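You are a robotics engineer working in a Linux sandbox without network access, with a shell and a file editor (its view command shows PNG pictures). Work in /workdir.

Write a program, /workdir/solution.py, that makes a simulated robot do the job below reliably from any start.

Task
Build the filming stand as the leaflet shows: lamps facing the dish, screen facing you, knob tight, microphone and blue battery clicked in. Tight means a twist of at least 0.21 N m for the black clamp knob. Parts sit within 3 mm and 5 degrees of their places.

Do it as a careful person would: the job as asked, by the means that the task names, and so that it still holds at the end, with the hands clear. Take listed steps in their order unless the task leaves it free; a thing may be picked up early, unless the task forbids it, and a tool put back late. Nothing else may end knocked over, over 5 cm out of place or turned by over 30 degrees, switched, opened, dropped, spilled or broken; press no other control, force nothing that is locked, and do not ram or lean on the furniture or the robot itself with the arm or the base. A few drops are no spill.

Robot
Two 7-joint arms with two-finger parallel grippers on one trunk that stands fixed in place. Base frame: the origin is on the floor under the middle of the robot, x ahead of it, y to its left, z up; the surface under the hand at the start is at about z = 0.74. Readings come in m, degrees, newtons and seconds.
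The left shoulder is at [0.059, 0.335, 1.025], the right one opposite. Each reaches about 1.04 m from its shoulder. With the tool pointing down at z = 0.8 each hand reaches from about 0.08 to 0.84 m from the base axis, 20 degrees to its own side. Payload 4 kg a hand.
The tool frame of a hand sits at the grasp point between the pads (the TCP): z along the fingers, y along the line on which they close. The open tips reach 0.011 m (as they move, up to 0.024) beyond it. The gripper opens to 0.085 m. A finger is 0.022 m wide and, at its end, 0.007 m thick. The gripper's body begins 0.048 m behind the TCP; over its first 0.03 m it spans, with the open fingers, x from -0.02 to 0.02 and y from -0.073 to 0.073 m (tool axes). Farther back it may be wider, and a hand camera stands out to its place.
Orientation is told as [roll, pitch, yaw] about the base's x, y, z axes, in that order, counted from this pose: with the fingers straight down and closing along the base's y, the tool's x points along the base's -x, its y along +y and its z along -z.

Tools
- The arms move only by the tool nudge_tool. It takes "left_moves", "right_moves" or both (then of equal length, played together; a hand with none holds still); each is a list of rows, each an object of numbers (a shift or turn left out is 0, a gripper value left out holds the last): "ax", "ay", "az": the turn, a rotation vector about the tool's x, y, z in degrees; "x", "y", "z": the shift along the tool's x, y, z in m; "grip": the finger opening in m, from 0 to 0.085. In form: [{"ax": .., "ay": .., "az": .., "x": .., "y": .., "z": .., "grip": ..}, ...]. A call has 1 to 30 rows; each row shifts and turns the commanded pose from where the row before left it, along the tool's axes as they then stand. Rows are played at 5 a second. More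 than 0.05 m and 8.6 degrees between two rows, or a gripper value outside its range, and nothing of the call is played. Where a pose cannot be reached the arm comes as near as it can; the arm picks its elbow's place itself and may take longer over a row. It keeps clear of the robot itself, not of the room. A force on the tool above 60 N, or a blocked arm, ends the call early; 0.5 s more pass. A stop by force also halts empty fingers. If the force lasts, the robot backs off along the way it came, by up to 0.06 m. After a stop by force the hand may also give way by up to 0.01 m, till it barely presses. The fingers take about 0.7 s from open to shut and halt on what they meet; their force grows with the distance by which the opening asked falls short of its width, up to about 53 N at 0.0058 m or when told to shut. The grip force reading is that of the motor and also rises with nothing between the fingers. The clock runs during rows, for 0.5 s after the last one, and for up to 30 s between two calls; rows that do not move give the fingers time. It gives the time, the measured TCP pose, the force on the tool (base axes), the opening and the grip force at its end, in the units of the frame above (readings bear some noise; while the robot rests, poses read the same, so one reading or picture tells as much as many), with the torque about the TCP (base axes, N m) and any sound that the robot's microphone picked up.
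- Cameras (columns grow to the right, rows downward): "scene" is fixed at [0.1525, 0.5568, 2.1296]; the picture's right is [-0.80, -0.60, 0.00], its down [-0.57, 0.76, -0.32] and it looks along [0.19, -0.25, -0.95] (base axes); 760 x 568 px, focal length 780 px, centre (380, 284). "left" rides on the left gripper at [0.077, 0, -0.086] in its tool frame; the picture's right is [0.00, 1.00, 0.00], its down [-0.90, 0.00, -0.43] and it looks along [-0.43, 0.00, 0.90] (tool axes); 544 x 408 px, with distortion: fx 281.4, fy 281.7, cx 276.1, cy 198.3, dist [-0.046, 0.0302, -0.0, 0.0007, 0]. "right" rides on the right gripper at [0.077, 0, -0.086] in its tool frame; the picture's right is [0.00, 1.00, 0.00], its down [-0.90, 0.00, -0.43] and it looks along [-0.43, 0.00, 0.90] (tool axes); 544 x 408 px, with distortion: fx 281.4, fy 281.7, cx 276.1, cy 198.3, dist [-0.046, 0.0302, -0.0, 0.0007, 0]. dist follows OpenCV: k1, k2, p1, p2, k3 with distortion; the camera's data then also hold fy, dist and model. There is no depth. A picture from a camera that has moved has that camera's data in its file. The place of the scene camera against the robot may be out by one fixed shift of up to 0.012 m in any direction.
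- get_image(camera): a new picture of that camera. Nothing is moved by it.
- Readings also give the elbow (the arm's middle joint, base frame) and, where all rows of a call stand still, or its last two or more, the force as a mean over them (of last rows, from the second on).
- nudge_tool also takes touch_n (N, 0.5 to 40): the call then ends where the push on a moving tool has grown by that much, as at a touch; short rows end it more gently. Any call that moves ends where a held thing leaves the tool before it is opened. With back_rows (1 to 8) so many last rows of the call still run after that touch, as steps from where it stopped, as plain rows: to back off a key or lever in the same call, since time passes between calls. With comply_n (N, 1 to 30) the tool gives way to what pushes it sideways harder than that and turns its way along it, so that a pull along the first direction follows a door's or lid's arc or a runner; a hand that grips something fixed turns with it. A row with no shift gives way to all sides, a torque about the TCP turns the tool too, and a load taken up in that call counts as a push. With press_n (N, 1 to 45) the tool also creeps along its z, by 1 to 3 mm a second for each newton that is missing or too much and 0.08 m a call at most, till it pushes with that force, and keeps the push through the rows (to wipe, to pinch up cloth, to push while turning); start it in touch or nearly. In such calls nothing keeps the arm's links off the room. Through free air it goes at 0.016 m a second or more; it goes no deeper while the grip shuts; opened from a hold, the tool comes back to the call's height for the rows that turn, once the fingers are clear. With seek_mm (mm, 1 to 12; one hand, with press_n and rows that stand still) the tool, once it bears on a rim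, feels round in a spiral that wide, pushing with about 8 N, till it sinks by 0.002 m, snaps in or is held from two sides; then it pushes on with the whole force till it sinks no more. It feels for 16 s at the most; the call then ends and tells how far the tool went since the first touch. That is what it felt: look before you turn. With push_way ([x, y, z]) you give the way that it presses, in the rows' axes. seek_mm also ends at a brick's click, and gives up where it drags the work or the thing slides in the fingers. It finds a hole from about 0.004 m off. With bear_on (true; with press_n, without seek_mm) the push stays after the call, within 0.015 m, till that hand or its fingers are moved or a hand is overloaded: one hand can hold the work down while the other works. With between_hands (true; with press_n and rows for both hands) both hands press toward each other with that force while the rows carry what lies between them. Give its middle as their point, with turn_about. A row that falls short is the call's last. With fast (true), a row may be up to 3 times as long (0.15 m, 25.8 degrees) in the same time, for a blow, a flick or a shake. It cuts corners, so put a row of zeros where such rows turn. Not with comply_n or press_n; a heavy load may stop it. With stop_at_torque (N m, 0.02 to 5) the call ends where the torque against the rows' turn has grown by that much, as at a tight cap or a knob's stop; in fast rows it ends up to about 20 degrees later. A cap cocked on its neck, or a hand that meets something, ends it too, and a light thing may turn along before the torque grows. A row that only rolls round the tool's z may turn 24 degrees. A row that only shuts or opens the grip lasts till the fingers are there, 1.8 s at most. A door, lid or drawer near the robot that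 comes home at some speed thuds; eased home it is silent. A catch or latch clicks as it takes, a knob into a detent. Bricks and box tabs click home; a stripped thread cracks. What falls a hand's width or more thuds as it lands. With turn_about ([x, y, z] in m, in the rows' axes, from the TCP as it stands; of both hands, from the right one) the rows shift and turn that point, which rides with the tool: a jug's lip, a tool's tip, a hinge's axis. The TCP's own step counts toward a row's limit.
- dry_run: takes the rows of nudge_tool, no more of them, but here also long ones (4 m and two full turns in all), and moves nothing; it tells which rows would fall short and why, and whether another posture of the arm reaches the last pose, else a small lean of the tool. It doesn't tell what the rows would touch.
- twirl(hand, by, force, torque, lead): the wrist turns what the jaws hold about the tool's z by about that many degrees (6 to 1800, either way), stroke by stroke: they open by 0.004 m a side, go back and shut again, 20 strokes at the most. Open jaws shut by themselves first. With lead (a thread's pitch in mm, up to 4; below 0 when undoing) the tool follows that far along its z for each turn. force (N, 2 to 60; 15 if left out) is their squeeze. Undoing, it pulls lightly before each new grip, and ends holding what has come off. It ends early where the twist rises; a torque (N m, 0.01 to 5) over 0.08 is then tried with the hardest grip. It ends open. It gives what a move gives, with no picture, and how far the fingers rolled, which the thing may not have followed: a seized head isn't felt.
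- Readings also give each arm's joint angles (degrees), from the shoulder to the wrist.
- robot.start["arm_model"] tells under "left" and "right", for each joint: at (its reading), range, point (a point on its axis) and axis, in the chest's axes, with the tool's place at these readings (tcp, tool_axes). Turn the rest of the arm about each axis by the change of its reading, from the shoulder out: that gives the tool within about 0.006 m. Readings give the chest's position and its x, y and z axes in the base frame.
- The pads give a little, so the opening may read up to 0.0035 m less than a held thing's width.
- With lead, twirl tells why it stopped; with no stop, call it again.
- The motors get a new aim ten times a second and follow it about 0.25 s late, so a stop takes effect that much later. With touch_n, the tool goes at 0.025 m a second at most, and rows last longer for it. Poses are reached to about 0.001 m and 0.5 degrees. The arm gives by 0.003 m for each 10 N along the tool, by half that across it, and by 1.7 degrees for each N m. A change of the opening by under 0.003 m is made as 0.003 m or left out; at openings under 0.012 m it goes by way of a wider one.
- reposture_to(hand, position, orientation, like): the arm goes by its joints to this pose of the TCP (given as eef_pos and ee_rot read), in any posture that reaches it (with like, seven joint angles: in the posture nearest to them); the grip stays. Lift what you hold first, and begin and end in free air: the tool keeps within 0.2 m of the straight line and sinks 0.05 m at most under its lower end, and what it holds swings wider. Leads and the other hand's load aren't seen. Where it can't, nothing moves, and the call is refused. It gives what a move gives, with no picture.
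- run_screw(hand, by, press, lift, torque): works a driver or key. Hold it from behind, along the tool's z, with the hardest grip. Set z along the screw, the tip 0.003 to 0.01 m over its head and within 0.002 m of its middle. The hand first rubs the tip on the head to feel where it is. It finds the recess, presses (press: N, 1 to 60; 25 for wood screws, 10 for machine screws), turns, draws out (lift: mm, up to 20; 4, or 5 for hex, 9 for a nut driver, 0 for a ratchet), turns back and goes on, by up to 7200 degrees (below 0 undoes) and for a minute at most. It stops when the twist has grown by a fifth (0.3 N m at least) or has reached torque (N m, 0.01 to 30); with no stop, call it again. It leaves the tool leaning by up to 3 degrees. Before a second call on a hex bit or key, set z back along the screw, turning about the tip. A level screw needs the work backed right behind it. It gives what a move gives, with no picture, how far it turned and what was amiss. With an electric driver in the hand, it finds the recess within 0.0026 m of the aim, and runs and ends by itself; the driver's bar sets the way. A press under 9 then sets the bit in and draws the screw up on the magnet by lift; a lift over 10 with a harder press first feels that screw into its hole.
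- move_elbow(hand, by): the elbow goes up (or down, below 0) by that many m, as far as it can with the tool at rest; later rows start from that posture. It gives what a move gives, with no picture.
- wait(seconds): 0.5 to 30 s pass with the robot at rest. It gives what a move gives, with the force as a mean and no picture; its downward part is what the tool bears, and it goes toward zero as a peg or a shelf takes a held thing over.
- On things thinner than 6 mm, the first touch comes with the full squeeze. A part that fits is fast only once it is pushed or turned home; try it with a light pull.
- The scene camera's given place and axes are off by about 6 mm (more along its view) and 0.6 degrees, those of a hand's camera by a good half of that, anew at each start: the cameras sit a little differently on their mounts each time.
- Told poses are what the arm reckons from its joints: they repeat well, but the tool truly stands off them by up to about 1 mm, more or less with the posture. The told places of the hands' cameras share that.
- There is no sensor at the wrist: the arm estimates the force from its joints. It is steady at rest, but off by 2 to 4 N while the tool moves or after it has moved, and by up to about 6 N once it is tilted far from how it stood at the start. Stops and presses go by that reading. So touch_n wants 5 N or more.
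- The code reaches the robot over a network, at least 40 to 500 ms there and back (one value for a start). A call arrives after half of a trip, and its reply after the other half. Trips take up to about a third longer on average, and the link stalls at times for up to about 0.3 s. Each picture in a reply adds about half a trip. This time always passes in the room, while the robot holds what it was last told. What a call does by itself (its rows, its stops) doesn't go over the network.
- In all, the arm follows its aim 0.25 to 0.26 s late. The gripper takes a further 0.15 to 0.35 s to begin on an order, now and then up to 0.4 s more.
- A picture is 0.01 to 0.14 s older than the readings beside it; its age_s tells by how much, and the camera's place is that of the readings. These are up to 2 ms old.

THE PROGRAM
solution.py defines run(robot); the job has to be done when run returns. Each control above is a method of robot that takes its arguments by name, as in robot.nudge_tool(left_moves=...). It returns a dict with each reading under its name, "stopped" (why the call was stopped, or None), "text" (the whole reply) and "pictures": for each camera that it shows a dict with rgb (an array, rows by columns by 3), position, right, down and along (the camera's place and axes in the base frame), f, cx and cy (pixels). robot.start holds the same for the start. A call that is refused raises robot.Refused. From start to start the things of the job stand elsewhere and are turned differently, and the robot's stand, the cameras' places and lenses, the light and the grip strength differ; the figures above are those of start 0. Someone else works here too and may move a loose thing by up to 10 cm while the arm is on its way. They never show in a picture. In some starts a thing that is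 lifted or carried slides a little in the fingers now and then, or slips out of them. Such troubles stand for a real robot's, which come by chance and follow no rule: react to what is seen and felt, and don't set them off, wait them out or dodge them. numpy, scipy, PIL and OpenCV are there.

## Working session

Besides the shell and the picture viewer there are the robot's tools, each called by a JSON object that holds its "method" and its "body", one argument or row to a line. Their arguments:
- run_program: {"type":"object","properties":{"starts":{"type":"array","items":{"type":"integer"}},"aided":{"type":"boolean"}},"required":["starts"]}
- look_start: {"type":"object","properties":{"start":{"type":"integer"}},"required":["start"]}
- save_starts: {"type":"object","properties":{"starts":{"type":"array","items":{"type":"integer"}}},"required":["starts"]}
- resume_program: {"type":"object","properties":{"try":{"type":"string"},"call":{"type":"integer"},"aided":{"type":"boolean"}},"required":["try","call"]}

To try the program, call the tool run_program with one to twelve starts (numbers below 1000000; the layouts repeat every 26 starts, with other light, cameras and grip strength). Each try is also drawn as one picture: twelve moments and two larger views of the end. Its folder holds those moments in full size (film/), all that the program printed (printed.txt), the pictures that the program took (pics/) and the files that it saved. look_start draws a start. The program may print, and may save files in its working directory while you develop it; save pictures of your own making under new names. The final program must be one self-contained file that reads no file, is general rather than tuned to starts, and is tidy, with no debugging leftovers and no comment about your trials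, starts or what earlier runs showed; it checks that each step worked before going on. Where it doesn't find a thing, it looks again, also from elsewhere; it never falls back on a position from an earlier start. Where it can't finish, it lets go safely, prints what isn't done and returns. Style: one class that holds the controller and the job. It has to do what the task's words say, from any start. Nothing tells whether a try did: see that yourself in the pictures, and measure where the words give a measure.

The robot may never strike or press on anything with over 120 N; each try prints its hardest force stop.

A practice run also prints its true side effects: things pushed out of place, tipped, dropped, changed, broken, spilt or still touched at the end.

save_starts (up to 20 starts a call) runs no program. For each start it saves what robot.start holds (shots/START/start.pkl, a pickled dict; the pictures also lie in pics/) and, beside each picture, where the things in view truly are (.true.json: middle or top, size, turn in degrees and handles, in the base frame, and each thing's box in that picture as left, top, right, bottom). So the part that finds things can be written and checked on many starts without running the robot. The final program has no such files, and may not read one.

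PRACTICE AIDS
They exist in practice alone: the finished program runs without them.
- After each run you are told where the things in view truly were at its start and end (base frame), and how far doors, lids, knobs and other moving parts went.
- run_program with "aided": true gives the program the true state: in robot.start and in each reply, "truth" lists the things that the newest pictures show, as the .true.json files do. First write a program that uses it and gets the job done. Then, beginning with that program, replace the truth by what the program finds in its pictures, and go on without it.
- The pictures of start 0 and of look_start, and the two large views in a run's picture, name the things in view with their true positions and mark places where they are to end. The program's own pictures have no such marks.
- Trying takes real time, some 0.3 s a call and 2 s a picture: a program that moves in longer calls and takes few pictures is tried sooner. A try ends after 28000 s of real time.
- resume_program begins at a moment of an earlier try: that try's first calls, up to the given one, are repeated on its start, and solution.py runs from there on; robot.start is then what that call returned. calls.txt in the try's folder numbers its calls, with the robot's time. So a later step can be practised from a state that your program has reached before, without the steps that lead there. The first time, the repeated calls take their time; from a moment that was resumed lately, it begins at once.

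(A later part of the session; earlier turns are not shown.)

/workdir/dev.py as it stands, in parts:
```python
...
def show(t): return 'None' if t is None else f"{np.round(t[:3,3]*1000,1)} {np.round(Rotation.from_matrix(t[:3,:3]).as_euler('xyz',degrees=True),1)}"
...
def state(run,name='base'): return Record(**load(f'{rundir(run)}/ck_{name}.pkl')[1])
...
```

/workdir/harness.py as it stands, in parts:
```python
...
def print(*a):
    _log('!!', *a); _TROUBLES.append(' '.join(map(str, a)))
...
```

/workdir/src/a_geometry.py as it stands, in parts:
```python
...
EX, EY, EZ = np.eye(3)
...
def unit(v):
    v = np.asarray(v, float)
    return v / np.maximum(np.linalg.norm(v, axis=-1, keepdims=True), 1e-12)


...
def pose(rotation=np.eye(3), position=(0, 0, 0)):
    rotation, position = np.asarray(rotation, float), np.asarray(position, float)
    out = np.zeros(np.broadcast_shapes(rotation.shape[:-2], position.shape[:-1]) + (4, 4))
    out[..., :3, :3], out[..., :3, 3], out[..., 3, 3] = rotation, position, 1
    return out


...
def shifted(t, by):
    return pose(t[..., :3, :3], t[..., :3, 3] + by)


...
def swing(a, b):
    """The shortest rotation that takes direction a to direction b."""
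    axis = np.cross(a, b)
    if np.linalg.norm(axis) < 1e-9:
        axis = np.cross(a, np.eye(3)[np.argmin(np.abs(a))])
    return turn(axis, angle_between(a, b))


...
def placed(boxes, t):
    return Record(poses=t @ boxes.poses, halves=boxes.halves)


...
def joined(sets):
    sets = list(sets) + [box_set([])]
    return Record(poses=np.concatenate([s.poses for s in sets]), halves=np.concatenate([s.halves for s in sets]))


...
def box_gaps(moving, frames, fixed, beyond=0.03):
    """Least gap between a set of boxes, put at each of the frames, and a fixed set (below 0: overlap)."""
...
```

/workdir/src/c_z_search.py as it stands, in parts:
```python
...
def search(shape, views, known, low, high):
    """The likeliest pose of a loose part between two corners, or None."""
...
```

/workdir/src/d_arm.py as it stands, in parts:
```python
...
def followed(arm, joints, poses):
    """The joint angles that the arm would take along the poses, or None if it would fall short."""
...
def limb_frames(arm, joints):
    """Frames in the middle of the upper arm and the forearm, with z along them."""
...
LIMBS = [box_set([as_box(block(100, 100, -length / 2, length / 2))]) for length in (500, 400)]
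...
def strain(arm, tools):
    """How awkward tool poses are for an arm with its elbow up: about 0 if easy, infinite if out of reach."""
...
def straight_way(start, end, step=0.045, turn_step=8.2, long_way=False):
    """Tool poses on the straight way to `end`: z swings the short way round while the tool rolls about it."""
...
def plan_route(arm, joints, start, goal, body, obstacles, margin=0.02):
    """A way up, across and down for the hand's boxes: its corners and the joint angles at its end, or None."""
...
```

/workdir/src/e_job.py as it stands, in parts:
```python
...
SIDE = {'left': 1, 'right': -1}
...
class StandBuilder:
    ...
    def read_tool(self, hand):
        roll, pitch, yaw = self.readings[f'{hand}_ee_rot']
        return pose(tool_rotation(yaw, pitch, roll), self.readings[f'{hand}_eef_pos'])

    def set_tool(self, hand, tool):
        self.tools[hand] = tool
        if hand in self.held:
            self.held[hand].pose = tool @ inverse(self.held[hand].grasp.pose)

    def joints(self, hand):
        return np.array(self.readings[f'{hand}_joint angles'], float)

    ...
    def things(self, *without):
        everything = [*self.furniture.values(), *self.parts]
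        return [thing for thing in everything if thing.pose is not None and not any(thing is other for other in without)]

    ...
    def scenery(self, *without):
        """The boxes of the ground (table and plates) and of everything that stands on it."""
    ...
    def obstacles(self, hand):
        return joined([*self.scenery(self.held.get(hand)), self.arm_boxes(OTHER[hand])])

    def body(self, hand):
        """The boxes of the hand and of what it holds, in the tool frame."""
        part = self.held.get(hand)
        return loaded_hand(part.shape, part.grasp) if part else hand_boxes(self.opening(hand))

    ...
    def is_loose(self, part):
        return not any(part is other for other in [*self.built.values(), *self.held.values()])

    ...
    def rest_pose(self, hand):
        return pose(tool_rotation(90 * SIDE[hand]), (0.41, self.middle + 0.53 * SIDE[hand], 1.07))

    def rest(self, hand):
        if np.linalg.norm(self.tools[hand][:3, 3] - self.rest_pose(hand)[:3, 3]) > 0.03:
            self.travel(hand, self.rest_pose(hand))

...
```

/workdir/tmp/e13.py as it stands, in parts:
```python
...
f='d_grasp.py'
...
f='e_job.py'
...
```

```bash
cd /workdir && cat > raw.sh <<'E'
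#!/bin/bash
# raw.sh run from to : log lines between two call numbers, with joints
awk -v a=$2 -v b=$3 '{ if (match($0,/#[0-9]+ /)) n=substr($0,RSTART+1,RLENGTH-2)+0; if (n>=a && n<=b) print }' /workdir/runs/$1/log.txt | sed -E "s/\{'fast': True\}/F/; s/ +/ /g; s/\[ /[/g; s/\. / /g; s/\.\]/]/g; s/nudge //; s/ t=[0-9]+//; s/(left|right) hand out of reach, approached as far as the arm can//; s/the force on the tool changed by as much as was asked/touch/; s/'touch_n': /t/; s/\{'position.*\]\}//" | cut -c1-${W:-260}
E
chmod +x raw.sh; grep -n "=====" runs/017_start87/log.txt; ./raw.sh 017_start87 70 94
```

```text
67:===== base after call 64 t=116 real=249
146:===== reflector card after call 100 t=181 real=327
 #71 l n=3 p=[795.6 52.9 810.3] r=[0 15 -178] F=[0.7 -2.3 -2.8] w=46.4 g=0 q=[26 73 18 26 -12 69 -22] 
 #72 l n=8 {t8} p=[796.7 52.1 781.5] r=[0 15 -178] F=[0.9 -2.2 -1.6] w=46.4 g=0 q=[26 74 18 26 -12 66 -22] 
 > reach_round right base@[698.3 78.5 740.1][-0 0 2.2] grasp([-100 -33.7 43.4][180 -30 90] w=24 c=0.4)
 #73 r n=11 F p=[600.7 41.5 814.2] r=[0 30 -88] F=[-0.2 -0.8 1.3] w=85.0 g=0 q=[14 55 -15 74 -23 44 86] 
 ~ 0074_002_reach_round_base d=[0.7 -0.5 -0.1][-0 -0 -0.1] due=3332 e=0.77 c=0.90
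 #75 r n=3 p=[600.3 40.9 814.3] r=[0 30 -88] F=[0.8 -0.9 1.2] w=46.4 g=0 q=[14 55 -15 74 -23 44 86] 
 #76 r n=8 {t8} p=[600.6 40.4 783.3] r=[-0 30 -88] F=[0.5 -0.1 3.1] w=46.4 g=0 q=[13 58 -16 74 -24 41 88] 
 #77 l n=2 p=[796.5 52 781.7] r=[0 15 -178] F=[0.1 -1.6 -1 ] w=25.0 g=41 q=[27 74 18 27 -12 66 -22] 
 #78 r n=2 p=[600.7 40.5 783.3] r=[-0 30 -88] F=[-0.4 -0.1 3.1] w=25.0 g=42 q=[13 58 -16 74 -24 41 88] 
 #79 l n=30 p=[674.9 23.7 803.8] r=[1 15 156] F=[-0.8 -1.1 -13 ] w=25.0 g=42 q=[29 54 6 69 -7 42 2] 
 #80 l n=30 p=[527.7 -18.9 803.3] r=[0 14 91] F=[-1.9 -0.9 -14.8] w=25.0 g=42 q=[19 49 -20 84 5 42 54] 
 #81 l n=5 p=[527.7 -21.5 784.6] r=[0 14 91] F=[-1.5 -4.7 -7.1] w=25.0 g=42 q=[20 51 -20 84 5 39 54] 
 #82 l n=2 p=[528 -21.7 784.9] r=[0 13 91] F=[1 -3.8 -3.3] w=42.5 g=0 q=[20 51 -19 84 6 40 53] 
 #83 l n=4 p=[528.1 -16.9 830.7] r=[-0 15 90] F=[1.3 -0.2 -2 ] w=42.5 g=0 q=[17 47 -22 84 4 44 55] 
 #84 l n=2 p=[528.2 -22.5 835.4] r=[0 13 91] F=[-0.1 -1.7 -1.1] w=42.5 g=0 q=[20 46 -20 82 5 46 53] 
 #85 r n=4 p=[525.4 177.6 832.9] r=[0 30 180] F=[-0.6 -0.3 -0.2] w=42.9 g=0 q=[86 66 64 73 -43 48 -31] 
 #86 r n=2 p=[525.8 175.3 850.8] r=[0 30 180] F=[-1 0.4 -0.2] w=42.9 g=0 q=[87 65 65 73 -42 49 -31] 
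 > find_base_again
 > unwind right
 #87 r n=10 p=[526.6 175.3 906.5] r=[0 30 180] F=[0.2 -0.5 1.1] w=42.9 g=0 q=[87 62 70 70 -42 56 -30] : row 3 (row 3: the arm would meet the other arm; short by 0.028 m and 0.0 degrees)
 #88 r n=8 p=[526.5 175.4 906.3] r=[0 30 180] F=[0.2 -0.5 1.1] w=42.9 g=0 q=[87 62 70 70 -42 56 -30] : row 1 (row 1: the arm would meet the other arm; short by 0.028 m and 0.0 degrees)
!! base: the right hand did not arrive: it fell short
> free_hand left
> free_hand right
> find_base_again
 > unwind right
 #89 r n=8 p=[526.5 175.3 906.2] r=[0 30 180] F=[0.2 -0.5 1.1] w=42.9 g=0 q=[87 62 70 70 -42 56 -30] : row 1 (row 1: the arm would meet the other arm; short by 0.028 m and 0.0 degrees)
 #90 r n=8 p=[526.5 175.3 906.3] r=[0 30 180] F=[0.2 -0.5 1.2] w=42.9 g=0 q=[87 62 70 70 -42 56 -30] : row 1 (row 1: the arm would meet the other arm; short by 0.028 m and 0.0 degrees)
!! base: the right hand did not arrive: it fell short
> free_hand left
> free_hand right
> find_base_again
 > unwind right
 #91 r n=8 p=[526.5 175.3 906.3] r=[0 30 180] F=[0.2 -0.5 1.2] w=42.9 g=0 q=[87 62 70 70 -42 56 -30] : row 1 (row 1: the arm would meet the other arm; short by 0.028 m and 0.0 degrees)
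 #92 r n=8 p=[526.5 175.3 906.3] r=[0 30 180] F=[0.2 -0.5 1.1] w=42.9 g=0 q=[87 62 70 70 -42 56 -30] : row 1 (row 1: the arm would meet the other arm; short by 0.028 m and 0.0 degrees)
!! base: the right hand did not arrive: it fell short
> free_hand left
> free_hand right
> find_base_again
 > unwind right
 #93 r n=8 p=[526.5 175.3 906.3] r=[0 30 180] F=[0.2 -0.6 1.1] w=42.9 g=0 q=[87 62 70 70 -42 56 -30] : row 1 (row 1: the arm would meet the other arm; short by 0.028 m and 0.0 degrees)
 #94 r n=8 p=[526.5 175.3 906.3] r=[0 30 180] F=[0.2 -0.6 1.2] w=42.9 g=0 q=[87 62 70 70 -42 56 -30] : row 1 (row 1: the arm would meet the other arm; short by 0.028 m and 0.0 degrees)
!! base: the right hand did not arrive: it fell short
> free_hand left
> free_hand right
> find_base_again
 > unwind right
```

```bash
cd /workdir && grep -n "=====" runs/017_start103/log.txt | tail -2; awk '/===== left lamp after/,0' runs/017_start103/log.txt | sed -E "s/\{'fast': True\}/F/; s/ +/ /g; s/\[ /[/g; s/\. / /g; s/\.\]/]/g; s/nudge //; s/ t=[0-9]+//; s/(left|right) hand out of reach, approached as far as the arm can//; s/\{'position.*\]\}//" | cut -c1-250 | head -75
```

```text
329:===== right stalk after call 261 t=499 real=718
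369:===== left lamp after call 289 t=551 real=767
===== left lamp after call 289 real=767
> plan_transfer head@[427.1 -257.9 750 ][-0 -0 -16.3]
< plan_transfer cpu=0.8 plan(cost=1.3 right grasp([0 -10 38.8][180 0 90] w=56 c=0.2) second=None)
> plan_transfer head@[394.7 -334.5 740 ][0 -0 -84.3]
< plan_transfer cpu=0.1 plan(cost=2.3 right grasp([0 -5 49.8][180 0 90] w=56 c=0.3) second=None)
> reach_round right head@[427.1 -257.9 750 ][-0 -0 -16.3] grasp([0 -10 38.8][180 0 90] w=56 c=0.2)
 #290 r n=9 F p=[423 -268 829.4] r=[-0 -0 -106] F=[1.2 0.1 -0.1] w=85.2 g=0 q=[44 34 48 120 -37 43 102] 
 ~ 0291_053_reach_round_head d=[0.2 -0.2 -0.1][-0 -0 0] due=863 e=0.61 c=0.98
 #292 r n=3 p=[424.9 -268.3 828.3] r=[-0 -0 -106] F=[0.2 -0.6 0.1] w=78.5 g=0 q=[43 34 48 119 -37 43 102] 
 #293 r n=10 {'touch_n': 8} p=[424.5 -267.4 788.7] r=[0 0 -106] F=[-0.8 -0.5 2 ] w=78.5 g=0 q=[39 38 42 122 -44 36 108] 
#294 r n=2 p=[424.4 -266.9 788.8] r=[0 0 -106] F=[-0.3 0.8 0.3] w=55.9 g=56 q=[39 38 42 122 -44 36 108] 
#295 r n=4 p=[424.6 -267.2 818.9] r=[0 0 -106] F=[1.2 -0.8 -1.3] w=55.9 g=56 q=[42 34 46 120 -39 41 103] 
> insert right left lamp [489.7 180 825 ][-0.1 0.1 -0.5]
 #296 r n=19 p=[489.9 156.2 899.3] r=[-0 0 -90] F=[0 -1.8 -0.9] w=55.9 g=56 q=[63 58 44 48 -36 84 58] 
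 #297 move_ r n=0 {'by': 0.3} p=[490 155.8 899.5] r=[-0 0 -90] F=[-1.2 -1 -0.8] w=55.9 g=56 q=[53 54 12 48 -10 79 46] : row 1
 ~ 0298_054_see_stand_base d=[0.7 -0.2 -0 ][0 -0 -0.1] due=1543 e=0.49 c=0.93
 ~ 0298_055_see_stand_stalk d=[0.6 -0.1 -0 ][-0.1 0.1 0.1] due=77 e=0.57 c=0.95
 ~ 0298_056_see_held_head d=[-0.1 -0.3 -0.5][-0.3 0 -0.2] due=1063 e=0.55 c=0.98
 #299 r n=2 p=[489 170.2 899.3] r=[-0 -0 -90] F=[1.8 0 -1.9] w=55.9 g=56 q=[53 56 12 44 -10 81 45] 
 #300 r n=3 {'touch_n': 8} p=[490.4 170.9 890.9] r=[0 0 -91] F=[1 0.2 0.5] w=55.9 g=56 q=[53 56 12 45 -10 79 45] 
 ~ 0301_057_see_stand_base d=[1.3 0.5 -0 ][0 -0 0.2] due=1344 e=0.53 c=0.91
 ~ 0301_058_see_stand_stalk d=[0.2 0 -0 ][0 0 0] due=23 e=0.38 c=0.91
 > look_across right left lamp
 #302 l n=14 F p=[377.5 136.7 989.2] r=[-25 -40 60] F=[-0.4 -0.4 -2 ] w=85.2 g=0 q=[31 19 -45 123 63 73 16] 
 > unwind left
 #304 l n=5 p=[378 137.5 1091.8] r=[-25 -40 60] F=[-1.9 -1.5 -1.8] w=85.2 g=0 q=[25 6 -47 112 52 78 39] : row 4 (row 4: the arm would meet the other arm; short by 0.008 m and 0.0 degrees)
 #305 l n=2 p=[377.8 137.6 1091.8] r=[-25 -40 60] F=[-1.9 -1.5 -1.7] w=85.2 g=0 q=[25 6 -47 112 52 78 39] : row 1 (row 1: the arm would meet the other arm; short by 0.008 m and 0.0 degrees)
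!! left lamp: the left hand did not arrive: it fell short
> free_hand left
> free_hand right
 #306 r n=2 p=[490 170.4 900.5] r=[0 0 -91] F=[-0.3 -0.3 -1.3] w=55.9 g=56 q=[53 56 12 44 -10 81 45] 
 > put_down right [490.9 -231.9 749.9][-0 0 149]
 > unwind right
 #307 r n=8 p=[490.7 171 1058.2] r=[1 1 -91] F=[0.7 0.4 -1.2] w=55.9 g=56 q=[50 61 21 1 -21 116 40] : row 6 (row 6: joint 4, 6 at its end (1 is at the shoulder); short by 0.011 m and 2.0 degrees)
 #308 r n=3 p=[490.9 170.8 1058.6] r=[1 2 -91] F=[0.8 0.2 -1.7] w=55.9 g=56 q=[49 61 21 1 -21 116 40] : row 1 (row 1: joint 4 at its end (1 is at the shoulder); short by 0.021 m and 1.0 degrees)
!! left lamp: the right hand did not arrive: it fell short
> free_hand left
> free_hand right
 #309 r n=2 p=[489.3 170.7 1067.2] r=[2 2 -91] F=[0.4 -0.3 -0.4] w=55.9 g=56 q=[50 61 26 1 -26 116 40] 
 > put_down right [490.9 -231.9 749.9][0 -0 149.1]
 > unwind right
 #310 r n=3 p=[489.7 170.4 1067.6] r=[2 2 -91] F=[0.3 -0.6 0.3] w=55.9 g=56 q=[50 60 26 1 -26 116 40] : row 1 (row 1: joint 4, 6 at its end (1 is at the shoulder); short by 0.018 m and 1.0 degrees)
 #311 r n=3 p=[489 170.1 1081.2] r=[3 3 -91] F=[-1 1.6 -2.3] w=55.9 g=56 q=[50 59 31 1 -30 116 40] : row 2 (row 2: joint 4, 6 at its end (1 is at the shoulder); short by 0.018 m and 1.0 degrees)
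!! left lamp: the right hand did not arrive: it fell short
> free_hand left
> free_hand right
 #312 r n=2 p=[488.6 169.2 1089.9] r=[3 4 -91] F=[0.2 2.1 -0.9] w=55.9 g=56 q=[50 58 36 1 -36 116 40] 
 > put_down right [490.9 -231.9 749.9][0 -0 149]
 > unwind right
 #313 r n=2 p=[488.7 168.7 1090.5] r=[3 4 -91] F=[-0.1 -0.4 -1.1] w=55.9 g=56 q=[50 58 36 1 -36 116 40] : row 1 (row 1: joint 4, 6 at its end (1 is at the shoulder); short by 0.011 m and 1.0 degrees)
 #314 r n=2 p=[487.3 169 1098.2] r=[4 4 -91] F=[0.6 -0.1 -2.5] w=55.9 g=56 q=[50 58 41 1 -40 116 40] 
 #315 reposture_to REFUSED it found no way there; nothing moved
!! left lamp: reposture_to was refused: it found no way there; nothing moved
> free_hand left
> free_hand right
 #316 r n=2 p=[487.7 168.5 1098 ] r=[4 4 -91] F=[-0.1 -0.4 -2.1] w=55.9 g=56 q=[50 58 41 1 -40 116 40] : row 1 (row 1: joint 4, 6 at its end (1 is at the shoulder); short by 0.011 m and 1.0 degrees)
 #317 r n=2 p=[486.5 168.3 1107.1] r=[4 4 -91] F=[0.8 2.3 -1.3] w=55.9 g=56 q=[51 57 54 1 -53 116 40] 
 > put_down right [490.9 -231.9 749.9][0 0 149.1]
 > unwind right
 #318 r n=2 p=[486.7 168.1 1107.4] r=[4 4 -91] F=[-0.1 1.9 -1.3] w=55.9 g=56 q=[50 57 54 1 -53 116 40] 
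 #319 reposture_to REFUSED it found no way there; nothing moved
!! left lamp: reposture_to was refused: it found no way there; nothing moved
> free_hand left
> free_hand right
 #320 r n=2 p=[486.7 168.1 1107.5] r=[4 4 -91] F=[0 1.9 -1 ] w=55.9 g=56 q=[50 57 54 1 -53 116 40] : row 1 (row 1: joint 4, 6 at its end (1 is at the shoulder); short by 0.011 m and 1.0 degrees)
 #321 r n=2 p=[485.3 167.6 1115 ] r=[5 5 -91] F=[0.6 0.3 -0.5] w=55.9 g=56 q=[51 56 60 1 -59 116 40] 
 > put_down right [490.9 -231.9 749.9][0 -0 149]
 > unwind right
 #322 r n=2 p=[485.4 167.6 1116.1] r=[5 5 -91] F=[0.3 -0.2 -1.9] w=55.9 g=56 q=[51 56 60 1 -59 116 40] 
 #323 reposture_to REFUSED it found no way there; nothing moved
!! left lamp: reposture_to was refused: it found no way there; nothing moved
> free_hand left
> free_hand right
 #324 r n=2 p=[485.4 167.6 1115.9] r=[5 5 -91] F=[0.3 0.1 -1.9] w=55.9 g=56 q=[51 56 60 1 -59 116 40] : row 1 (row 1: joint 4, 6 at its end (1 is at the shoulder); short by 0.011 m and 1.0 degrees)
 #325 r n=2 p=[485.1 166.3 1124.2] r=[5 6 -90] F=[1.8 1.8 -1.1] w=55.9 g=56 q=[51 55 66 2 -65 116 40] 
```

```bash
cd /workdir && cat > tr.sh <<'E'
#!/bin/bash
# tr.sh run "trouble text" before after : context of the first such trouble
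grep -m${5:-1} -B${3:-10} -A${4:-3} "!! $2" /workdir/runs/$1/log.txt | sed -E "s/\{'fast': True\}/F/; s/ +/ /g; s/\[ /[/g; s/\. / /g; s/\.\]/]/g; s/nudge //; s/ t=[0-9]+//; s/(left|right) hand out of reach, approached as far as the arm can//; s/the force on the tool changed by as much as was asked.*/touch/; s/'touch_n': /t/; s/\{'position.*\]\}//; s/ \(1 is at the shoulder\)//" | cut -c1-${W:-230}
E
chmod +x tr.sh; ./tr.sh 017_start99 "left lamp battery: rep" 9 6; echo ------; ./tr.sh 017_start99 "camera: the camera does" 12 10; echo -----; ./tr.sh 017_start99 "the right hand did not arrive" 5 1; echo; echo ---- 78;  ./tr.sh 017_start78 "left lamp battery: there" 9 4; echo ------; ./tr.sh 017_start78 "knob: the knob is not" 6 14
```

```text
 #316 r n=7 {t8} p=[487.3 131.9 932.6] r=[-1 0 87] F=[0.2 -0.4 0.8] w=30.1 g=56 q=[50 49 6 51 -4 80 -138] 
 ~ 0317_102_see_stand_base d=[0 0.2 -0 ][-0 -0 0] due=1089 e=0.67 c=0.85
 ~ 0317_103_see_stand_head d=[-0.2 0.1 -0 ][-0 0.1 0.1] due=644 e=0.57 c=0.82
 > look_across right left lamp battery
 #318 l n=13 F p=[382.1 110 1027.6] r=[-12 -40 30] F=[-0.7 -1 -0.2] w=85.3 g=0 q=[-50 -25 -90 120 16 37 98] 
 #319 move_ l n=0 {'by': 0.3} p=[382.2 110 1027.8] r=[-12 -40 30] F=[0.4 -0.8 -0.9] w=85.3 g=0 q=[-68 -9 -122 120 44 47 70] : row 1
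 > unwind left
 #321 l n=4 p=[382 110.2 1099.8] r=[-12 -40 30] F=[-1.5 -1.5 -1.5] w=85.3 g=0 q=[-62 -1 -122 111 44 62 75] 
 #322 reposture_to REFUSED it found no way there; nothing moved
!! left lamp battery: reposture_to was refused: it found no way there; nothing moved
> free_hand left
> free_hand right
 #323 r n=4 p=[486.9 131.1 958.2] r=[-1 0 86] F=[0.3 0.3 -0.5] w=30.1 g=56 q=[50 49 6 48 -4 84 -138] 
 > put_down right [443.3 -219.6 749.7][-0 0 -63.5]
 > unwind right
 #324 r n=6 p=[487.9 131.3 1091.8] r=[-0 1 86] F=[-0.8 0.8 -1.1] w=30.1 g=57 q=[48 57 7 6 -6 118 -140] : row 5 (row 5: joint 6 at its end; short by 0.007 m and 0.0 degrees)
------
> reach_round right camera@[541.2 -234.4 750 ][-0 0 120.7] grasp([0 0 53.8][180 -0 -90] w=56 c=0.5)
 #491 r n=11 F p=[542.2 -235 832.9] r=[0 0 -149] F=[0.1 -1 1.2] w=85.3 g=0 q=[11 38 0 94 0 47 20] 
 ~ 0492_170_reach_round_camera d=[0.6 1 -0.1][-0 0 -0.3] due=711 e=0.54 c=0.83
 #493 r n=3 p=[540.3 -234.4 834.1] r=[0 0 -150] F=[0.3 -0.9 1.3] w=78.4 g=0 q=[11 38 0 95 0 47 19] 
 #494 r n=8 {t8} p=[540.4 -234.3 803.4] r=[-0 0 -150] F=[-0.8 -1.2 2.3] w=78.4 g=0 q=[11 41 0 96 0 43 20] 
#495 r n=2 p=[540.2 -234.4 803.2] r=[-0 0 -150] F=[-0.5 -1.5 1.9] w=56.4 g=56 q=[11 41 0 96 0 43 20] 
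#496 r n=4 p=[539.9 -234.1 833.9] r=[-0 0 -150] F=[-0.8 -1.2 -1.4] w=56.4 g=56 q=[11 38 0 95 0 47 19] 
> insert right camera [481.1 24.9 901.9][-0.2 0.2 87.7]
 #497 r n=16 p=[449.9 26.7 1002.5] r=[0 0 178] F=[-0.5 -0.8 -0.2] w=56.1 g=55 q=[45 32 5 71 -2 77 -43] 
 ~ 0498_171_see_stand_base d=[-0.6 0.2 0 ][-0 -0 0] due=774 e=0.53 c=0.82
 ~ 0498_172_see_stand_boom d=[-0.3 0.6 0.1][0.1 0.2 -0.1] due=1285 e=0.55 c=0.81
 ~ 0498_173_see_held_camera d=[-0 -12.8 8.9][-43.8 -0.1 0 ] due=427 e=0.24 c=0.68
!! camera: the camera does not sit in the hand as it should
> free_hand left
> free_hand right
 #499 r n=2 p=[449.9 26.7 1012.5] r=[0 0 178] F=[0.2 -0.9 -0.9] w=56.1 g=56 q=[45 32 5 70 -2 79 -43] 
 > put_down right [473.3 -219.5 749.7][-0 0 88]
 #500 r n=15 p=[473.4 -219.6 832.6] r=[-0 0 178] F=[-0.5 -0.2 0 ] w=56.1 g=55 q=[20 32 8 108 -6 40 -11] 
 #501 r n=11 {t6} p=[473.1 -219.6 806.5] r=[-0 0 178] F=[-0.9 0.3 1.3] w=56.1 g=55 q=[20 35 7 109 -7 36 -10] STOP stopped in row 9 (right hand): touch
 #502 r n=2 p=[473.1 -219.6 806.5] r=[-0 0 178] F=[-0.8 0.3 1 ] w=78.4 g=0 q=[20 35 7 109 -7 36 -10] 
 #503 r n=4 p=[473.4 -219.6 856.9] r=[-0 -0 178] F=[-0.3 -0.5 0.1] w=78.4 g=0 q=[20 30 8 106 -6 45 -11] 
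> find_again camera@[473.1 -219.5 753.2][-0.2 -0.1 88 ]
 #504 r n=2 p=[473.4 -219.5 856.9] r=[-0 -0 178] F=[-0.4 -0.3 0.2] w=85.3 g=0 q=[20 30 8 106 -6 45 -11] 
-----
!! gave up on the windshield
> free_hand left
> free_hand right
 #690 r n=10 p=[676.5 -485.5 1196.7] r=[-21 -43 92] F=[-1 0.7 1.3] w=85.3 g=0 q=[-36 58 -23 3 -31 114 -87] : row 9 (row 9: joint 4 at its end; short by 0.025 m and 0.0 degrees)
 #691 r n=2 p=[675.6 -485.5 1197.5] r=[-21 -43 92] F=[-1.5 0.8 0.4] w=85.3 g=0 q=[-36 57 -23 4 -31 114 -87] : row 1 (row 1: joint 4 at its end; short by 0.023 m and 0.0 degrees)
!! the right hand did not arrive: it fell short
!! Not done: windshield, blue battery

---- 78
> plan_transfer yellow battery@[566.9 -163.2 750 ][-0 -0 27.7]
< plan_transfer cpu=0.6 plan(cost=2.2 left grasp([0 8.8 52.8][180 -15 -90] w=30 c=1.4) second=None)
> plan_transfer yellow battery@[454.5 -185.2 750 ][-0 0 64.9]
< plan_transfer cpu=0.3 plan(cost=2.0 left grasp([0 5 50.6][180 -0 -90] w=30 c=1.1) second=None)
#276 r n=9 F p=[409.9 -353.3 1069.9] r=[-0 0 -90] F=[-2.4 1.6 0.2] w=85.3 g=0 q=[-43 10 -46 94 7 79 86] 
> reach_round left yellow battery@[454.5 -185.2 750 ][-0 0 64.9] grasp([0 5 50.6][180 -0 -90] w=30 c=1.1)
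 > unwind left
 #277 l n=3 F p=[410 706.8 1070.4] r=[0 0 90] F=[0.2 2.2 0.6] w=85.3 g=0 q=[-51 29 -7 64 3 88 135] 
 #278 repos l n=0  p=[410 706.7 1070.4] r=[0 0 90] F=[0.1 2.5 0.3] w=85.3 g=0 q=[-48 28 -1 64 0 87 137] 
!! left lamp battery: there is no way for the left hand
> free_hand left
> free_hand right
> plan_transfer yellow battery@[566.9 -163.2 750 ][-0 -0 27.7]
< plan_transfer cpu=0.2 plan(cost=2.9 left grasp([0 8.8 52.8][180 -15 -90] w=30 c=1.4) second=None)
------
 > unwind left
 #363 l n=10 F p=[408.4 706.5 1071.4] r=[0 0 90] F=[-0.5 2.6 0.1] w=85.3 g=0 q=[-38 28 18 65 -8 88 143] 
 #364 repos l n=0  p=[409.8 706.8 1070.2] r=[0 0 90] F=[-0.7 2.2 -1.3] w=85.3 g=0 q=[-47 28 1 64 0 87 138] 
 #365 l n=19 F p=[340.3 582.2 809.9] r=[-0 -0 11] F=[-1.1 2.6 1 ] w=85.3 g=0 q=[-2 42 59 120 -52 48 -98] 
 #366 move_ l n=0 {'by': 0.3} p=[340.5 582.4 809.5] r=[-0 -0 11] F=[-1.2 1.7 1.2] w=85.3 g=0 q=[-28 31 19 119 -19 33 -130] : row 1
 ~ 0367_136_reach_round_knob d=[1.7 -1.1 -0 ][0 0 -0] due=299 e=0.03 c=0.11
!! knob: the knob is not as it was
> free_hand left
> free_hand right
> find_again knob@[340.2 581.9 750 ][-0 0 -168.7]
 #368 l n=5 F p=[394.1 658.2 935.8] r=[-25 5 -15] F=[1.2 0.8 -0.3] w=85.3 g=0 q=[-48 46 1 64 -7 96 -116] 
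 #370 l n=4 F p=[318.7 625.3 952.2] r=[-12 -10 -0] F=[1.3 2.5 1.8] w=85.3 g=0 q=[-59 21 2 102 -17 64 -110] 
 #372 l n=4 F p=[360.7 531.5 951.3] r=[12 5 -15] F=[0.1 2.5 0.8] w=85.3 g=0 q=[-20 11 5 115 15 51 -150] 
 #374 l n=21 F p=[411.1 521.5 935.8] r=[25 5 30] F=[-1.3 1.7 1.6] w=85.3 g=0 q=[-51 45 -67 97 53 93 122] 
 #375 move_ l n=0 {'by': 0.3} p=[411.2 521.3 936.2] r=[25 5 30] F=[-0.2 2 0 ] w=85.3 g=0 q=[-31 30 -28 98 35 75 140] : row 1
 > find_in knob@[340.2 581.9 750 ][-0 0 -168.7] [4] [0.28 0.38] [0.54 0.78]
 < find_in cpu=0.7 found([399.5 609.8 750 ][0 -0 4.3] due=613 e=0.72 c=1.00 lead=0.41)
> plan_transfer knob@[399.5 609.8 750 ][0 -0 4.3]
< plan_transfer cpu=0.4 plan(cost=1.7 left grasp([-0 0 30.9][180 0 180] w=31 c=1.0) second=None)
> reach_round left knob@[399.5 609.8 750 ][0 -0 6.6] grasp([-0 0 30.9][180 0 180] w=31 c=1.0)
 #377 l n=22 F p=[399.8 610.5 811.1] r=[0 0 6] F=[-0.4 0.8 0.9] w=85.3 g=0 q=[-5 45 54 107 -46 52 -104] 
```

```bash
cd /workdir && ./tr.sh 017_start80 "microphone: the base is not" 9 16; echo ------; ./tr.sh 017_start101 "power bank: the left hand did" 8 3; echo -----; ./tr.sh 017_start101 "power bank: the base is not" 7 10; echo ---; ./tr.sh 017_start93 "dish: the left hand met" 7 1
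```

```text
 #480 l n=7 p=[650.3 134.2 982.3] r=[-1 15 87] F=[3.5 1.2 20.4] w=17.9 g=43 q=[3 45 -18 56 -2 76 77] heard: snap
 #481 l n=6 p=[649.9 134.2 982.4] r=[-1 15 88] F=[2.5 0.9 14 ] w=17.9 g=42 q=[3 45 -18 55 -2 77 77] 
 < press_in cpu=0.0 True
#482 l n=2 p=[650.2 134.1 982.5] r=[-1 15 88] F=[1 1.4 0.6] w=40.3 g=0 q=[4 45 -18 55 -2 77 77] 
#483 l n=3 p=[648.5 134 1013.1] r=[-0 15 88] F=[0.8 1 0.3] w=40.3 g=0 q=[4 44 -18 50 -2 83 76] 
#484 l n=2 p=[650.4 134.2 1021.8] r=[-1 15 88] F=[0.5 1 1.5] w=40.3 g=0 q=[4 44 -18 49 -2 84 76] 
> see_seated left microphone@[650.9 132.5 918.8][-0.2 -1.1 -2.2] microphone
 #485 l n=2 p=[650.5 134.3 1022 ] r=[-1 15 88] F=[0.4 1.2 1.4] w=84.8 g=0 q=[4 44 -18 49 -2 84 76] 
 ~ 0486_170_see_stand_base d=[0 -0.4 0 ][0 -0 -0] due=801 e=0.28 c=0.79
!! microphone: the base is not where it was
> free_hand left
> free_hand right
> find_base_again
 #487 l n=5 F p=[588.1 286.8 951.7] r=[12 35 90] F=[0.9 1.9 0.9] w=84.8 g=0 q=[-24 50 -26 62 -14 87 100] 
 #489 l n=3 F p=[588.8 227.6 984.3] r=[12 20 90] F=[0.9 1.7 0.6] w=84.8 g=0 q=[-10 45 -21 59 -6 89 86] 
 #491 l n=5 F p=[554.5 96.8 1002.4] r=[-0 -10 120] F=[0.1 0 -0.3] w=84.8 g=0 q=[37 42 20 55 -7 92 40] 
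!! microphone: the base was not found again
> free_hand left
> free_hand right
> find_base_again
 #493 l n=5 F p=[553.1 275.5 967 ] r=[25 20 135] F=[1.7 1.5 1.5] w=84.8 g=0 q=[-7 36 8 80 -34 80 74] 
 #495 l n=4 F p=[539.7 196.6 999.3] r=[12 5 150] F=[0.9 1.4 0.6] w=84.8 g=0 q=[28 30 35 82 -30 78 41] 
 #497 l n=5 F p=[554 97.6 1001.9] r=[0 -10 120] F=[0.1 1.7 1.8] w=84.8 g=0 q=[41 43 30 55 -13 94 43] 
!! microphone: the base was not found again
> free_hand left
> free_hand right
------
 #159 l n=3 p=[839.1 357.4 880.8] r=[-11 30 -144] F=[-0.3 -0.2 -0.9] w=78.0 g=0 q=[12 68 13 30 17 70 -51] 
 #160 l n=28 {t8} p=[839.4 355.9 772.5] r=[-11 29 -144] F=[0.2 -0.6 0.1] w=78.0 g=0 q=[12 74 14 35 17 60 -56] 
#161 l n=2 p=[839.7 355.8 772.2] r=[-11 29 -144] F=[-0.3 -0.4 -0.1] w=56.0 g=44 q=[12 74 14 35 17 60 -56] 
#162 l n=4 p=[839 355.7 802.1] r=[-11 29 -144] F=[0.9 0.1 -1.5] w=56.0 g=45 q=[12 72 14 34 17 63 -55] 
> pass_over left plan(cost=7.0 left grasp([0 17.5 41.7][0 -60 90] w=56 c=0.7) second=grasp([-0 0 77.8][180 0 180] w=20 c=0.2))
 > unwind left
 #163 l n=11 p=[836.7 355.7 989.9] r=[-11 30 -144] F=[0.1 -0.4 -1.5] w=56.0 g=44 q=[9 71 19 2 10 93 -42] : row 7 (row 7: joint 4 at its end; short by 0.021 m and 0.0 degrees)
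 #164 l n=5 p=[835.6 356.3 998.8] r=[-11 30 -144] F=[0.1 -0.1 -1.3] w=56.0 g=44 q=[9 70 19 1 10 94 -42] : row 1 (row 1: joint 4 at its end; short by 0.019 m and 0.0 degrees)
!! power bank: the left hand did not arrive: it fell short
> free_hand left
 #165 l n=2 p=[833.7 355.9 1008.3] r=[-11 30 -144] F=[1.1 0.2 -1.7] w=56.0 g=44 q=[9 70 19 1 10 94 -42] 
 > put_down left [516 -290.1 760 ][90 -0 41.2]
-----
 #197 r n=7 {t6} p=[647.6 -101.9 840.8] r=[0 -45 1] F=[1.3 -0.4 3.8] w=56.0 g=44 q=[60 49 43 111 28 -11 112] 
 < press_in cpu=0.0 True
#198 r n=2 p=[647.6 -101.8 840.8] r=[0 -45 1] F=[0.4 -0.6 2.5] w=78.3 g=0 q=[60 49 43 111 28 -11 112] 
#199 r n=3 p=[646.9 -102.3 879.3] r=[0 -45 1] F=[-0.8 0 0.2] w=78.3 g=0 q=[58 43 41 110 32 -6 113] 
> see_seated right power bank@[662.7 -101.9 754.7][-0.4 0.1 90.9] power bank
 #200 r n=2 p=[646.8 -102.3 879.2] r=[0 -45 1] F=[-0.8 0 0.2] w=85.3 g=0 q=[58 43 41 110 32 -6 113] 
 ~ 0201_034_see_stand_base d=[-0.3 -0.3 -0 ][-0 0 0] due=720 e=0.30 c=0.76
!! power bank: the base is not where it was
> free_hand left
> free_hand right
> find_base_again
 #202 r n=7 F p=[567.3 12.9 1002.2] r=[0 -10 -60] F=[0.1 -0.8 1.4] w=85.3 g=0 q=[45 46 17 46 -2 89 87] 
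 #204 r n=4 F p=[519.2 -34.3 997.5] r=[12 -10 -45] F=[0.3 0.7 1.7] w=85.3 g=0 q=[47 25 15 86 1 56 101] 
 #206 r n=19 F p=[598 -175.1 958.6] r=[25 -25 45] F=[-2.9 1.2 1.5] w=85.3 g=0 q=[24 46 50 78 -64 91 -97] 
 #207 move_ r n=0 {'by': 0.3} p=[598.2 -175.6 959.3] r=[25 -25 45] F=[-2 0.8 0.7] w=85.3 g=0 q=[8 39 18 78 -47 77 -106] : row 1
> find_again power bank@[662.7 -101.9 754.7][-0.4 0.1 90.9]
 #209 r n=8 F p=[574.6 18.1 913.7] r=[-25 35 90] F=[0.6 -0.7 -1.3] w=85.3 g=0 q=[69 60 41 58 8 74 -128] 
 #210 move_ r n=0 {'by': 0.3} p=[574.6 17.6 914.1] r=[-25 35 90] F=[-0.5 0.2 1.1] w=85.3 g=0 q=[59 56 14 57 30 79 -141] : row 1
---
> plan_transfer dish@[475.6 324.8 750 ][-0 0 1.6]
< plan_transfer cpu=0.7 plan(cost=0.9 left grasp([-0 0 27.7][180 0 180] w=66 c=0.9) second=None)
> reach_round left dish@[475.6 324.8 750 ][0 0 85.2] grasp([-0 0 27.7][180 0 180] w=66 c=0.9)
 #107 l n=8 F p=[475.4 324.4 849.4] r=[-0 -0 85] F=[0.5 0.1 0.8] w=85.2 g=0 q=[-5 30 -8 109 6 42 88] 
 ~ 0108_011_reach_round_dish d=[-0.1 0.3 -0 ][0 0 -0.2] due=530 e=0.66 c=0.90
 #109 l n=3 p=[475.6 324.7 847.2] r=[-0 -0 85] F=[0.3 0.4 0.9] w=85.2 g=0 q=[-5 30 -8 109 6 42 88] 
 #110 l n=18 {t8} p=[475.1 325.5 786.3] r=[0 0 85] F=[0.2 0.5 3.2] w=85.2 g=1 q=[-5 37 -7 111 8 33 87] STOP stopped in row 18 (left hand): touch
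!! dish: the left hand met something on its way down to the dish
> free_hand left
```

```bash
cd /workdir && cat tmp/dry_to.py; sed -n 1,60p tmp/sim.py | cut -c1-220
```

```text
from tmp.sim import *
def upto(r,name):
    b=Dry(state(r));b.out=[];b.find_everything=lambda:None
    for p in b.parts:
        if p.pose is None:
            c=([t['centre'] for t in truths(int(r.split('start')[-1])) if t['kind']==p.kind]+[(0.6,-0.45,0.76)])[0];p.pose=pose(position=np.array(c)-p.shape.middle);p.doubtful=False
    b.persist('base',b.place_base)
    for s in STEPS:
        if s.name==name: return b,s
        b.persist(s.name,functools.partial(b.fit_part,s),s.kind)
"""kinematic dry run of the job from survey checkpoints: python tmp/sim.py run..."""
from dev import *
import traceback
def stub(shape,t,*a,**k): return Record(pose=t,edges=.7,colours=.8,due=900,evidence=500,moved=0,lead=1)
import dev;dev.refitted=stub
class Dry(StandBuilder):
    def __init__(s,st): vars(s).update(vars(st));s.clicked=False;[setattr(p,'jammed',False) for p in s.parts];s.want=0;s.clock=0;s.notes=[];s.calls=0
    def call(s,control,**k):
        s.calls+=1;s.clicked=True;s.readings['stopped']=None;s.readings['heard']='click'
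        if control=='twirl': s.readings['stopped']='torque asked';s.readings[k['hand']+'_width']=.047
        if control=='reposture_to':
            h=k['hand'];T=pose(tool_rotation(k['orientation'][2]),k['position']);q=np.array(k['like'],float)
            for _ in range(20): q,_=joint_step(s.arms[h],q,T)
            s.readings[h+'_joint angles']=q;s.set_tool(h,T);s.notes.append('REPOSTURE');s.clock+=8
        if control=='move_elbow':
            h=k['hand'];q=s.joints(h);T=s.tools[h]
            for _ in range(30):
                q=q-np.array([0,0,np.clip(q[2],-3,3),0,0,0,0])
                for _ in range(2): q,_=joint_step(s.arms[h],q,T)
            s.readings[h+'_joint angles']=q;s.clock+=2
        for h in HANDS:
            rows=k.get(h+'_moves',[]);T=s.tools[h];q=s.joints(h);s.clock+=len(rows)*.2+.4
            for w in rows:
                T=T@pose(Rotation.from_rotvec(np.radians([w.get(a,0) for a in('ax','ay','az')])).as_matrix(),[w.get(a,0) for a in'xyz'])
                for _ in range(5): q,e=joint_step(s.arms[h],q,T)
                if e>.004 or (q<s.arms[h].limits[0]).any() or (q>s.arms[h].limits[1]).any(): s.notes.append('SHORT'+h[0]+('e' if e>.004 else 'q%d'%np.argmax((q<s.arms[h].limits[0])|(q>s.arms[h].limits[1])))+':'+next(fr.n
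                if 'grip' in w: s.readings[h+'_width']=max(w['grip'],s.want)
            s.readings[h+'_joint angles']=q;s.set_tool(h,T)
        return s.readings
    def shut_on(s,hand,kind,grasp):
        s.want=grasp.width;super().shut_on(hand,kind,grasp);s.want=0
    def carry_base(s,plan):
        s.notes.append('to '+show(plan.way[-1]));super().carry_base(plan)
    def look(s,hand): return Record(camera=s.tools[hand]@MOUNT)
    def look_across(s,hand,step):
        v=super().look_across(hand,step);m=apply(s.seat_of(step),step.depth*EZ)
        s.notes.append('x%d'%angle_between(v[0].camera[:3,3]-m,(s.tools[hand]@MOUNT)[:3,3]-m) if v else 'NOVIEW');return v
    def see_seated(s,hand,part,step):
        part.pose=nearest_alike(part.shape,s.seat_of(step),part.pose);part.doubtful=False;return 0
    def find_base_again(s): s.built['base'].doubtful=False
    def find_again(s,part):
        if part.pose is None: raise RuntimeError('missing')
        part.doubtful=False
    def put_down(s,hand,goal):
        part=s.held[hand];s.travel(hand,cleared(s.body(hand),goal@part.grasp.pose,joined(s.scenery(part))));s.shift_to(hand,goal@part.grasp.pose);s.let_go(hand);s.rise(hand,.05);s.notes.append('aside '+part.kind)
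    def fetch(s,part,plan):
        g=plan.second or plan.grasp;tilt=lambda t:int(angle_between(t[:3,2],-EZ))
        s.notes.append(f"{plan.hand[0]}{'>' if plan.second else ''}{plan.cost:.0f}{' EDGE' if g.shut else ''}");return super().fetch(part,plan)
    def persist(s,name,action,kind=None):
        t=time.time();s.notes=[]
        try: super().persist(name,action,kind)
        finally: s.out.append(f"{''.join(w[:3] for w in name.split())}[{'%ds '%(time.time()-t) if time.time()-t>15 else ''}{' '.join(dict.fromkeys(s.notes))}]")
if __name__=='__main__':
  for r in sys.argv[1:]:
    b=Dry(state(r));b.find_everything=lambda:None;b.out=[];print('==',r)
    for p in b.parts:
        if p.pose is None:
            c=([t['centre'] for t in truths(int(r.split('start')[-1])) if t['kind']==p.kind]+[(0.6,-0.45,0.76)])[0];p.pose=pose(position=np.array(c)-p.shape.middle);p.doubtful=False
    try: b.run()
    except Exception: print(traceback.format_exc()[-400:])
```

```bash
cd /workdir && cat > tmp/at_call.py <<'E'
"""rebuild an approximate state at a call of a run"""
from tmp.sim import *
import re
def at_call(run,ck,n,held=None):
    st=state(run,ck);b=Dry(st);b.out=[]
    for l in open(f'runs/{run}/log.txt'):
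        m=re.search(r'#(\d+) t=\S+ \S+ ([lr]) .* p=\[(.*?)\] r=\[(.*?)\].* w=(\S+) g=(\S+) q=\[(.*?)\]',l)
        if m and int(m[1])<=n:
            h={'l':'left','r':'right'}[m[2]];f=lambda s:np.array(s.split(),float)
            b.readings.update({h+'_eef_pos':f(m[3])/1000,h+'_ee_rot':f(m[4]),h+'_width':float(m[5])/1000,h+'_joint angles':f(m[7]),h+'_grasp_force':float(m[6])});b.tools[h]=b.read_tool(h)
    if held:
        h,kind,xyz,rpy,w,near=held
        p=min((p for p in b.parts if p.kind==kind and b.is_loose(p)),key=lambda p:np.linalg.norm(p.pose[:2,3]-near))
        p.grasp=Record(pose=pose(Rotation.from_euler('xyz',rpy,degrees=True).as_matrix(),np.array(xyz)/1000),width=w/1000,shut=0);b.held[h]=p;b.set_tool(h,b.tools[h])
    return b
CASES=[('017_start103','left_lamp',302,('right','head',(0,-10,38.8),(180,0,90),56,(.427,-.258)),'left'),
('017_start99','left_lamp_battery',319,('right','yellow battery',(0,5,50),(180,0,-90),30,(.424,-.276)),'left'),
('017_start101','power_bank',162,('left','power bank',(0,17.5,41.7),(0,-60,90),56,(.83,.36)),'left'),
('017_start87','reflector_card',86,None,'right'),('017_start87','reflector_card',86,None,'left'),
('017_start99','windshield',689,None,'right')]
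E
cat > tmp/t1.py <<'E'
from tmp.at_call import *
for run,ck,n,held,h in CASES:
    b=at_call(run,ck,n,held);rest=b.rest_pose(h);now=b.tools[h];obs=b.obstacles(h)
    print(run,h,'gap',box_gaps(b.body(h),now,obs,.1),'scenery',box_gaps(b.body(h),now,joined(b.scenery(b.held.get(h))),.1),'limbs',[box_gaps(LIMBS[k],limb_frames(b.arms[h],b.joints(h)[None])[:,k],obs,.1) for k in (0,1)],'strain',strain(b.arms[h],now))
    upright = swing(now[:3, 2], -EZ) @ now[:3, :3]
    for margin in (.02,.012,.006):
        t=time.time()
        print(margin,[[int(plan_route(b.arms[h],b.joints(h),now,pose(r,rest[:3,3]+s),b.body(h),obs,margin) is not None) for r in (rest[:3,:3],upright,now[:3,:3])] for s in ((0,0,0),(.1,-.2*SIDE[h],.0))],round(time.time()-t,1))
E
python tmp/t1.py
```

```text
017_start103 left gap [0.03] scenery [0.1] limbs [array([0.09]), array([0.01])] strain 0.08448542413091062
0.02 [[1, 0, 0], [0, 0, 0]] 0.2
0.012 [[1, 0, 1], [0, 0, 0]] 0.2
0.006 [[1, 0, 1], [0, 0, 0]] 0.2
017_start99 left gap [0.03] scenery [0.1] limbs [array([0.1]), array([0.05])] strain 2.6087378448091703
0.02 [[0, 1, 1], [0, 0, 0]] 0.1
0.012 [[1, 1, 1], [0, 0, 0]] 0.1
0.006 [[1, 1, 1], [0, 0, 0]] 0.1
017_start101 left gap [0.01] scenery [0.01] limbs [array([0.08]), array([0.1])] strain 1.3438127891444513
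0.02 [[0, 0, 0], [0, 0, 0]] 0.0
0.012 [[0, 0, 0], [0, 0, 0]] 0.2
0.006 [[0, 0, 0], [0, 0, 0]] 0.2
017_start87 right gap [0.01] scenery [0.05] limbs [array([0.08]), array([0.01])] strain 0.0
0.02 [[0, 0, 0], [0, 0, 0]] 0.0
0.012 [[0, 0, 0], [0, 0, 0]] 0.0
0.006 [[0, 0, 0], [0, 0, 0]] 0.1
017_start87 left gap [0.03] scenery [0.03] limbs [array([0.01]), array([0.01])] strain 0.0
0.02 [[0, 0, 0], [1, 1, 1]] 0.3
0.012 [[0, 0, 0], [1, 1, 1]] 0.3
0.006 [[0, 0, 0], [1, 1, 1]] 0.4
017_start99 right gap [0.01] scenery [0.01] limbs [array([0.08]), array([0.02])] strain 0.0
0.02 [[1, 1, 0], [1, 1, 1]] 0.1
0.012 [[1, 1, 0], [1, 1, 1]] 0.1
0.006 [[1, 1, 0], [1, 1, 1]] 0.1
```

```bash
cd /workdir && cat > tmp/t1.py <<'E'
from tmp.at_call import *
run,ck,n,held,h=CASES[2]
b=at_call(run,ck,n,held);rest=b.rest_pose(h);foot=b.tools[h];obs=b.obstacles(h);arm=b.arms[h];body=b.body(h)
for t in b.things(b.held[h]):
    g=box_gaps(body,foot,placed(t.shape.hull,t.pose),.1)[0]
    if g<.06: print(t.kind,round(g,3),show(t.pose))
inward = unit((arm.points[1] - foot[:3, 3]) * (1, 1, 0))
for lift in (0, 0.03, 0.07, 0.12, 0.17, 0.23):
    tops = shifted(foot, lift * EZ + np.array([0, 0.3, 0.6, 1])[:, None] * lift * inward)
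    print(lift,strain(arm,tops),box_gaps(body,tops,obs,.1)*1000,[round(box_gaps(body,straight_way(foot,t,.02),obs).min()*1000) for t in tops],[int(followed(arm,b.joints(h),straight_way(foot,t,.05)) is not None) for t in tops])
E
python tmp/t1.py
```

```text
grey tray 0.029 [625.2 287.6 740. ] [  0.    0.1 -92. ]
column 0.014 [743.6 388.6 750.3] [  0.    0.1 -91.1]
stalk 0.02 [740.8 303.9 750.1] [  0.    0.1 -92.9]
stalk 0.047 [738.7 244.  749.9] [-0.  -0.1 88. ]
0 [1.34 1.34 1.34 1.34] [14.2 14.2 14.2 14.2] [14, 14, 14, 14] [1, 1, 1, 1]
0.03 [1.49 1.   0.61 0.24] [14.16  8.46  2.76 -4.84] [14, 8, 3, -5] [1, 1, 1, 1]
0.07 [1.83 0.71 0.11 0.  ] [ 19.56   0.8  -12.76 -14.57] [14, 1, -13, -19] [1, 1, 1, 1]
0.12 [ inf 0.54 0.   0.  ] [ 29.32   9.15 -10.53 -15.4 ] [14, 1, -12, -26] [1, 1, 1, 1]
0.17 [ inf 0.52 0.   0.  ] [41.2  18.49 10.57 23.33] [14, 1, -12, -26] [0, 1, 1, 1]
0.23 [inf 0.7 0.  0. ] [ 81.39  73.5   65.67 100.  ] [14, 1, -13, -24] [0, 1, 1, 1]
```

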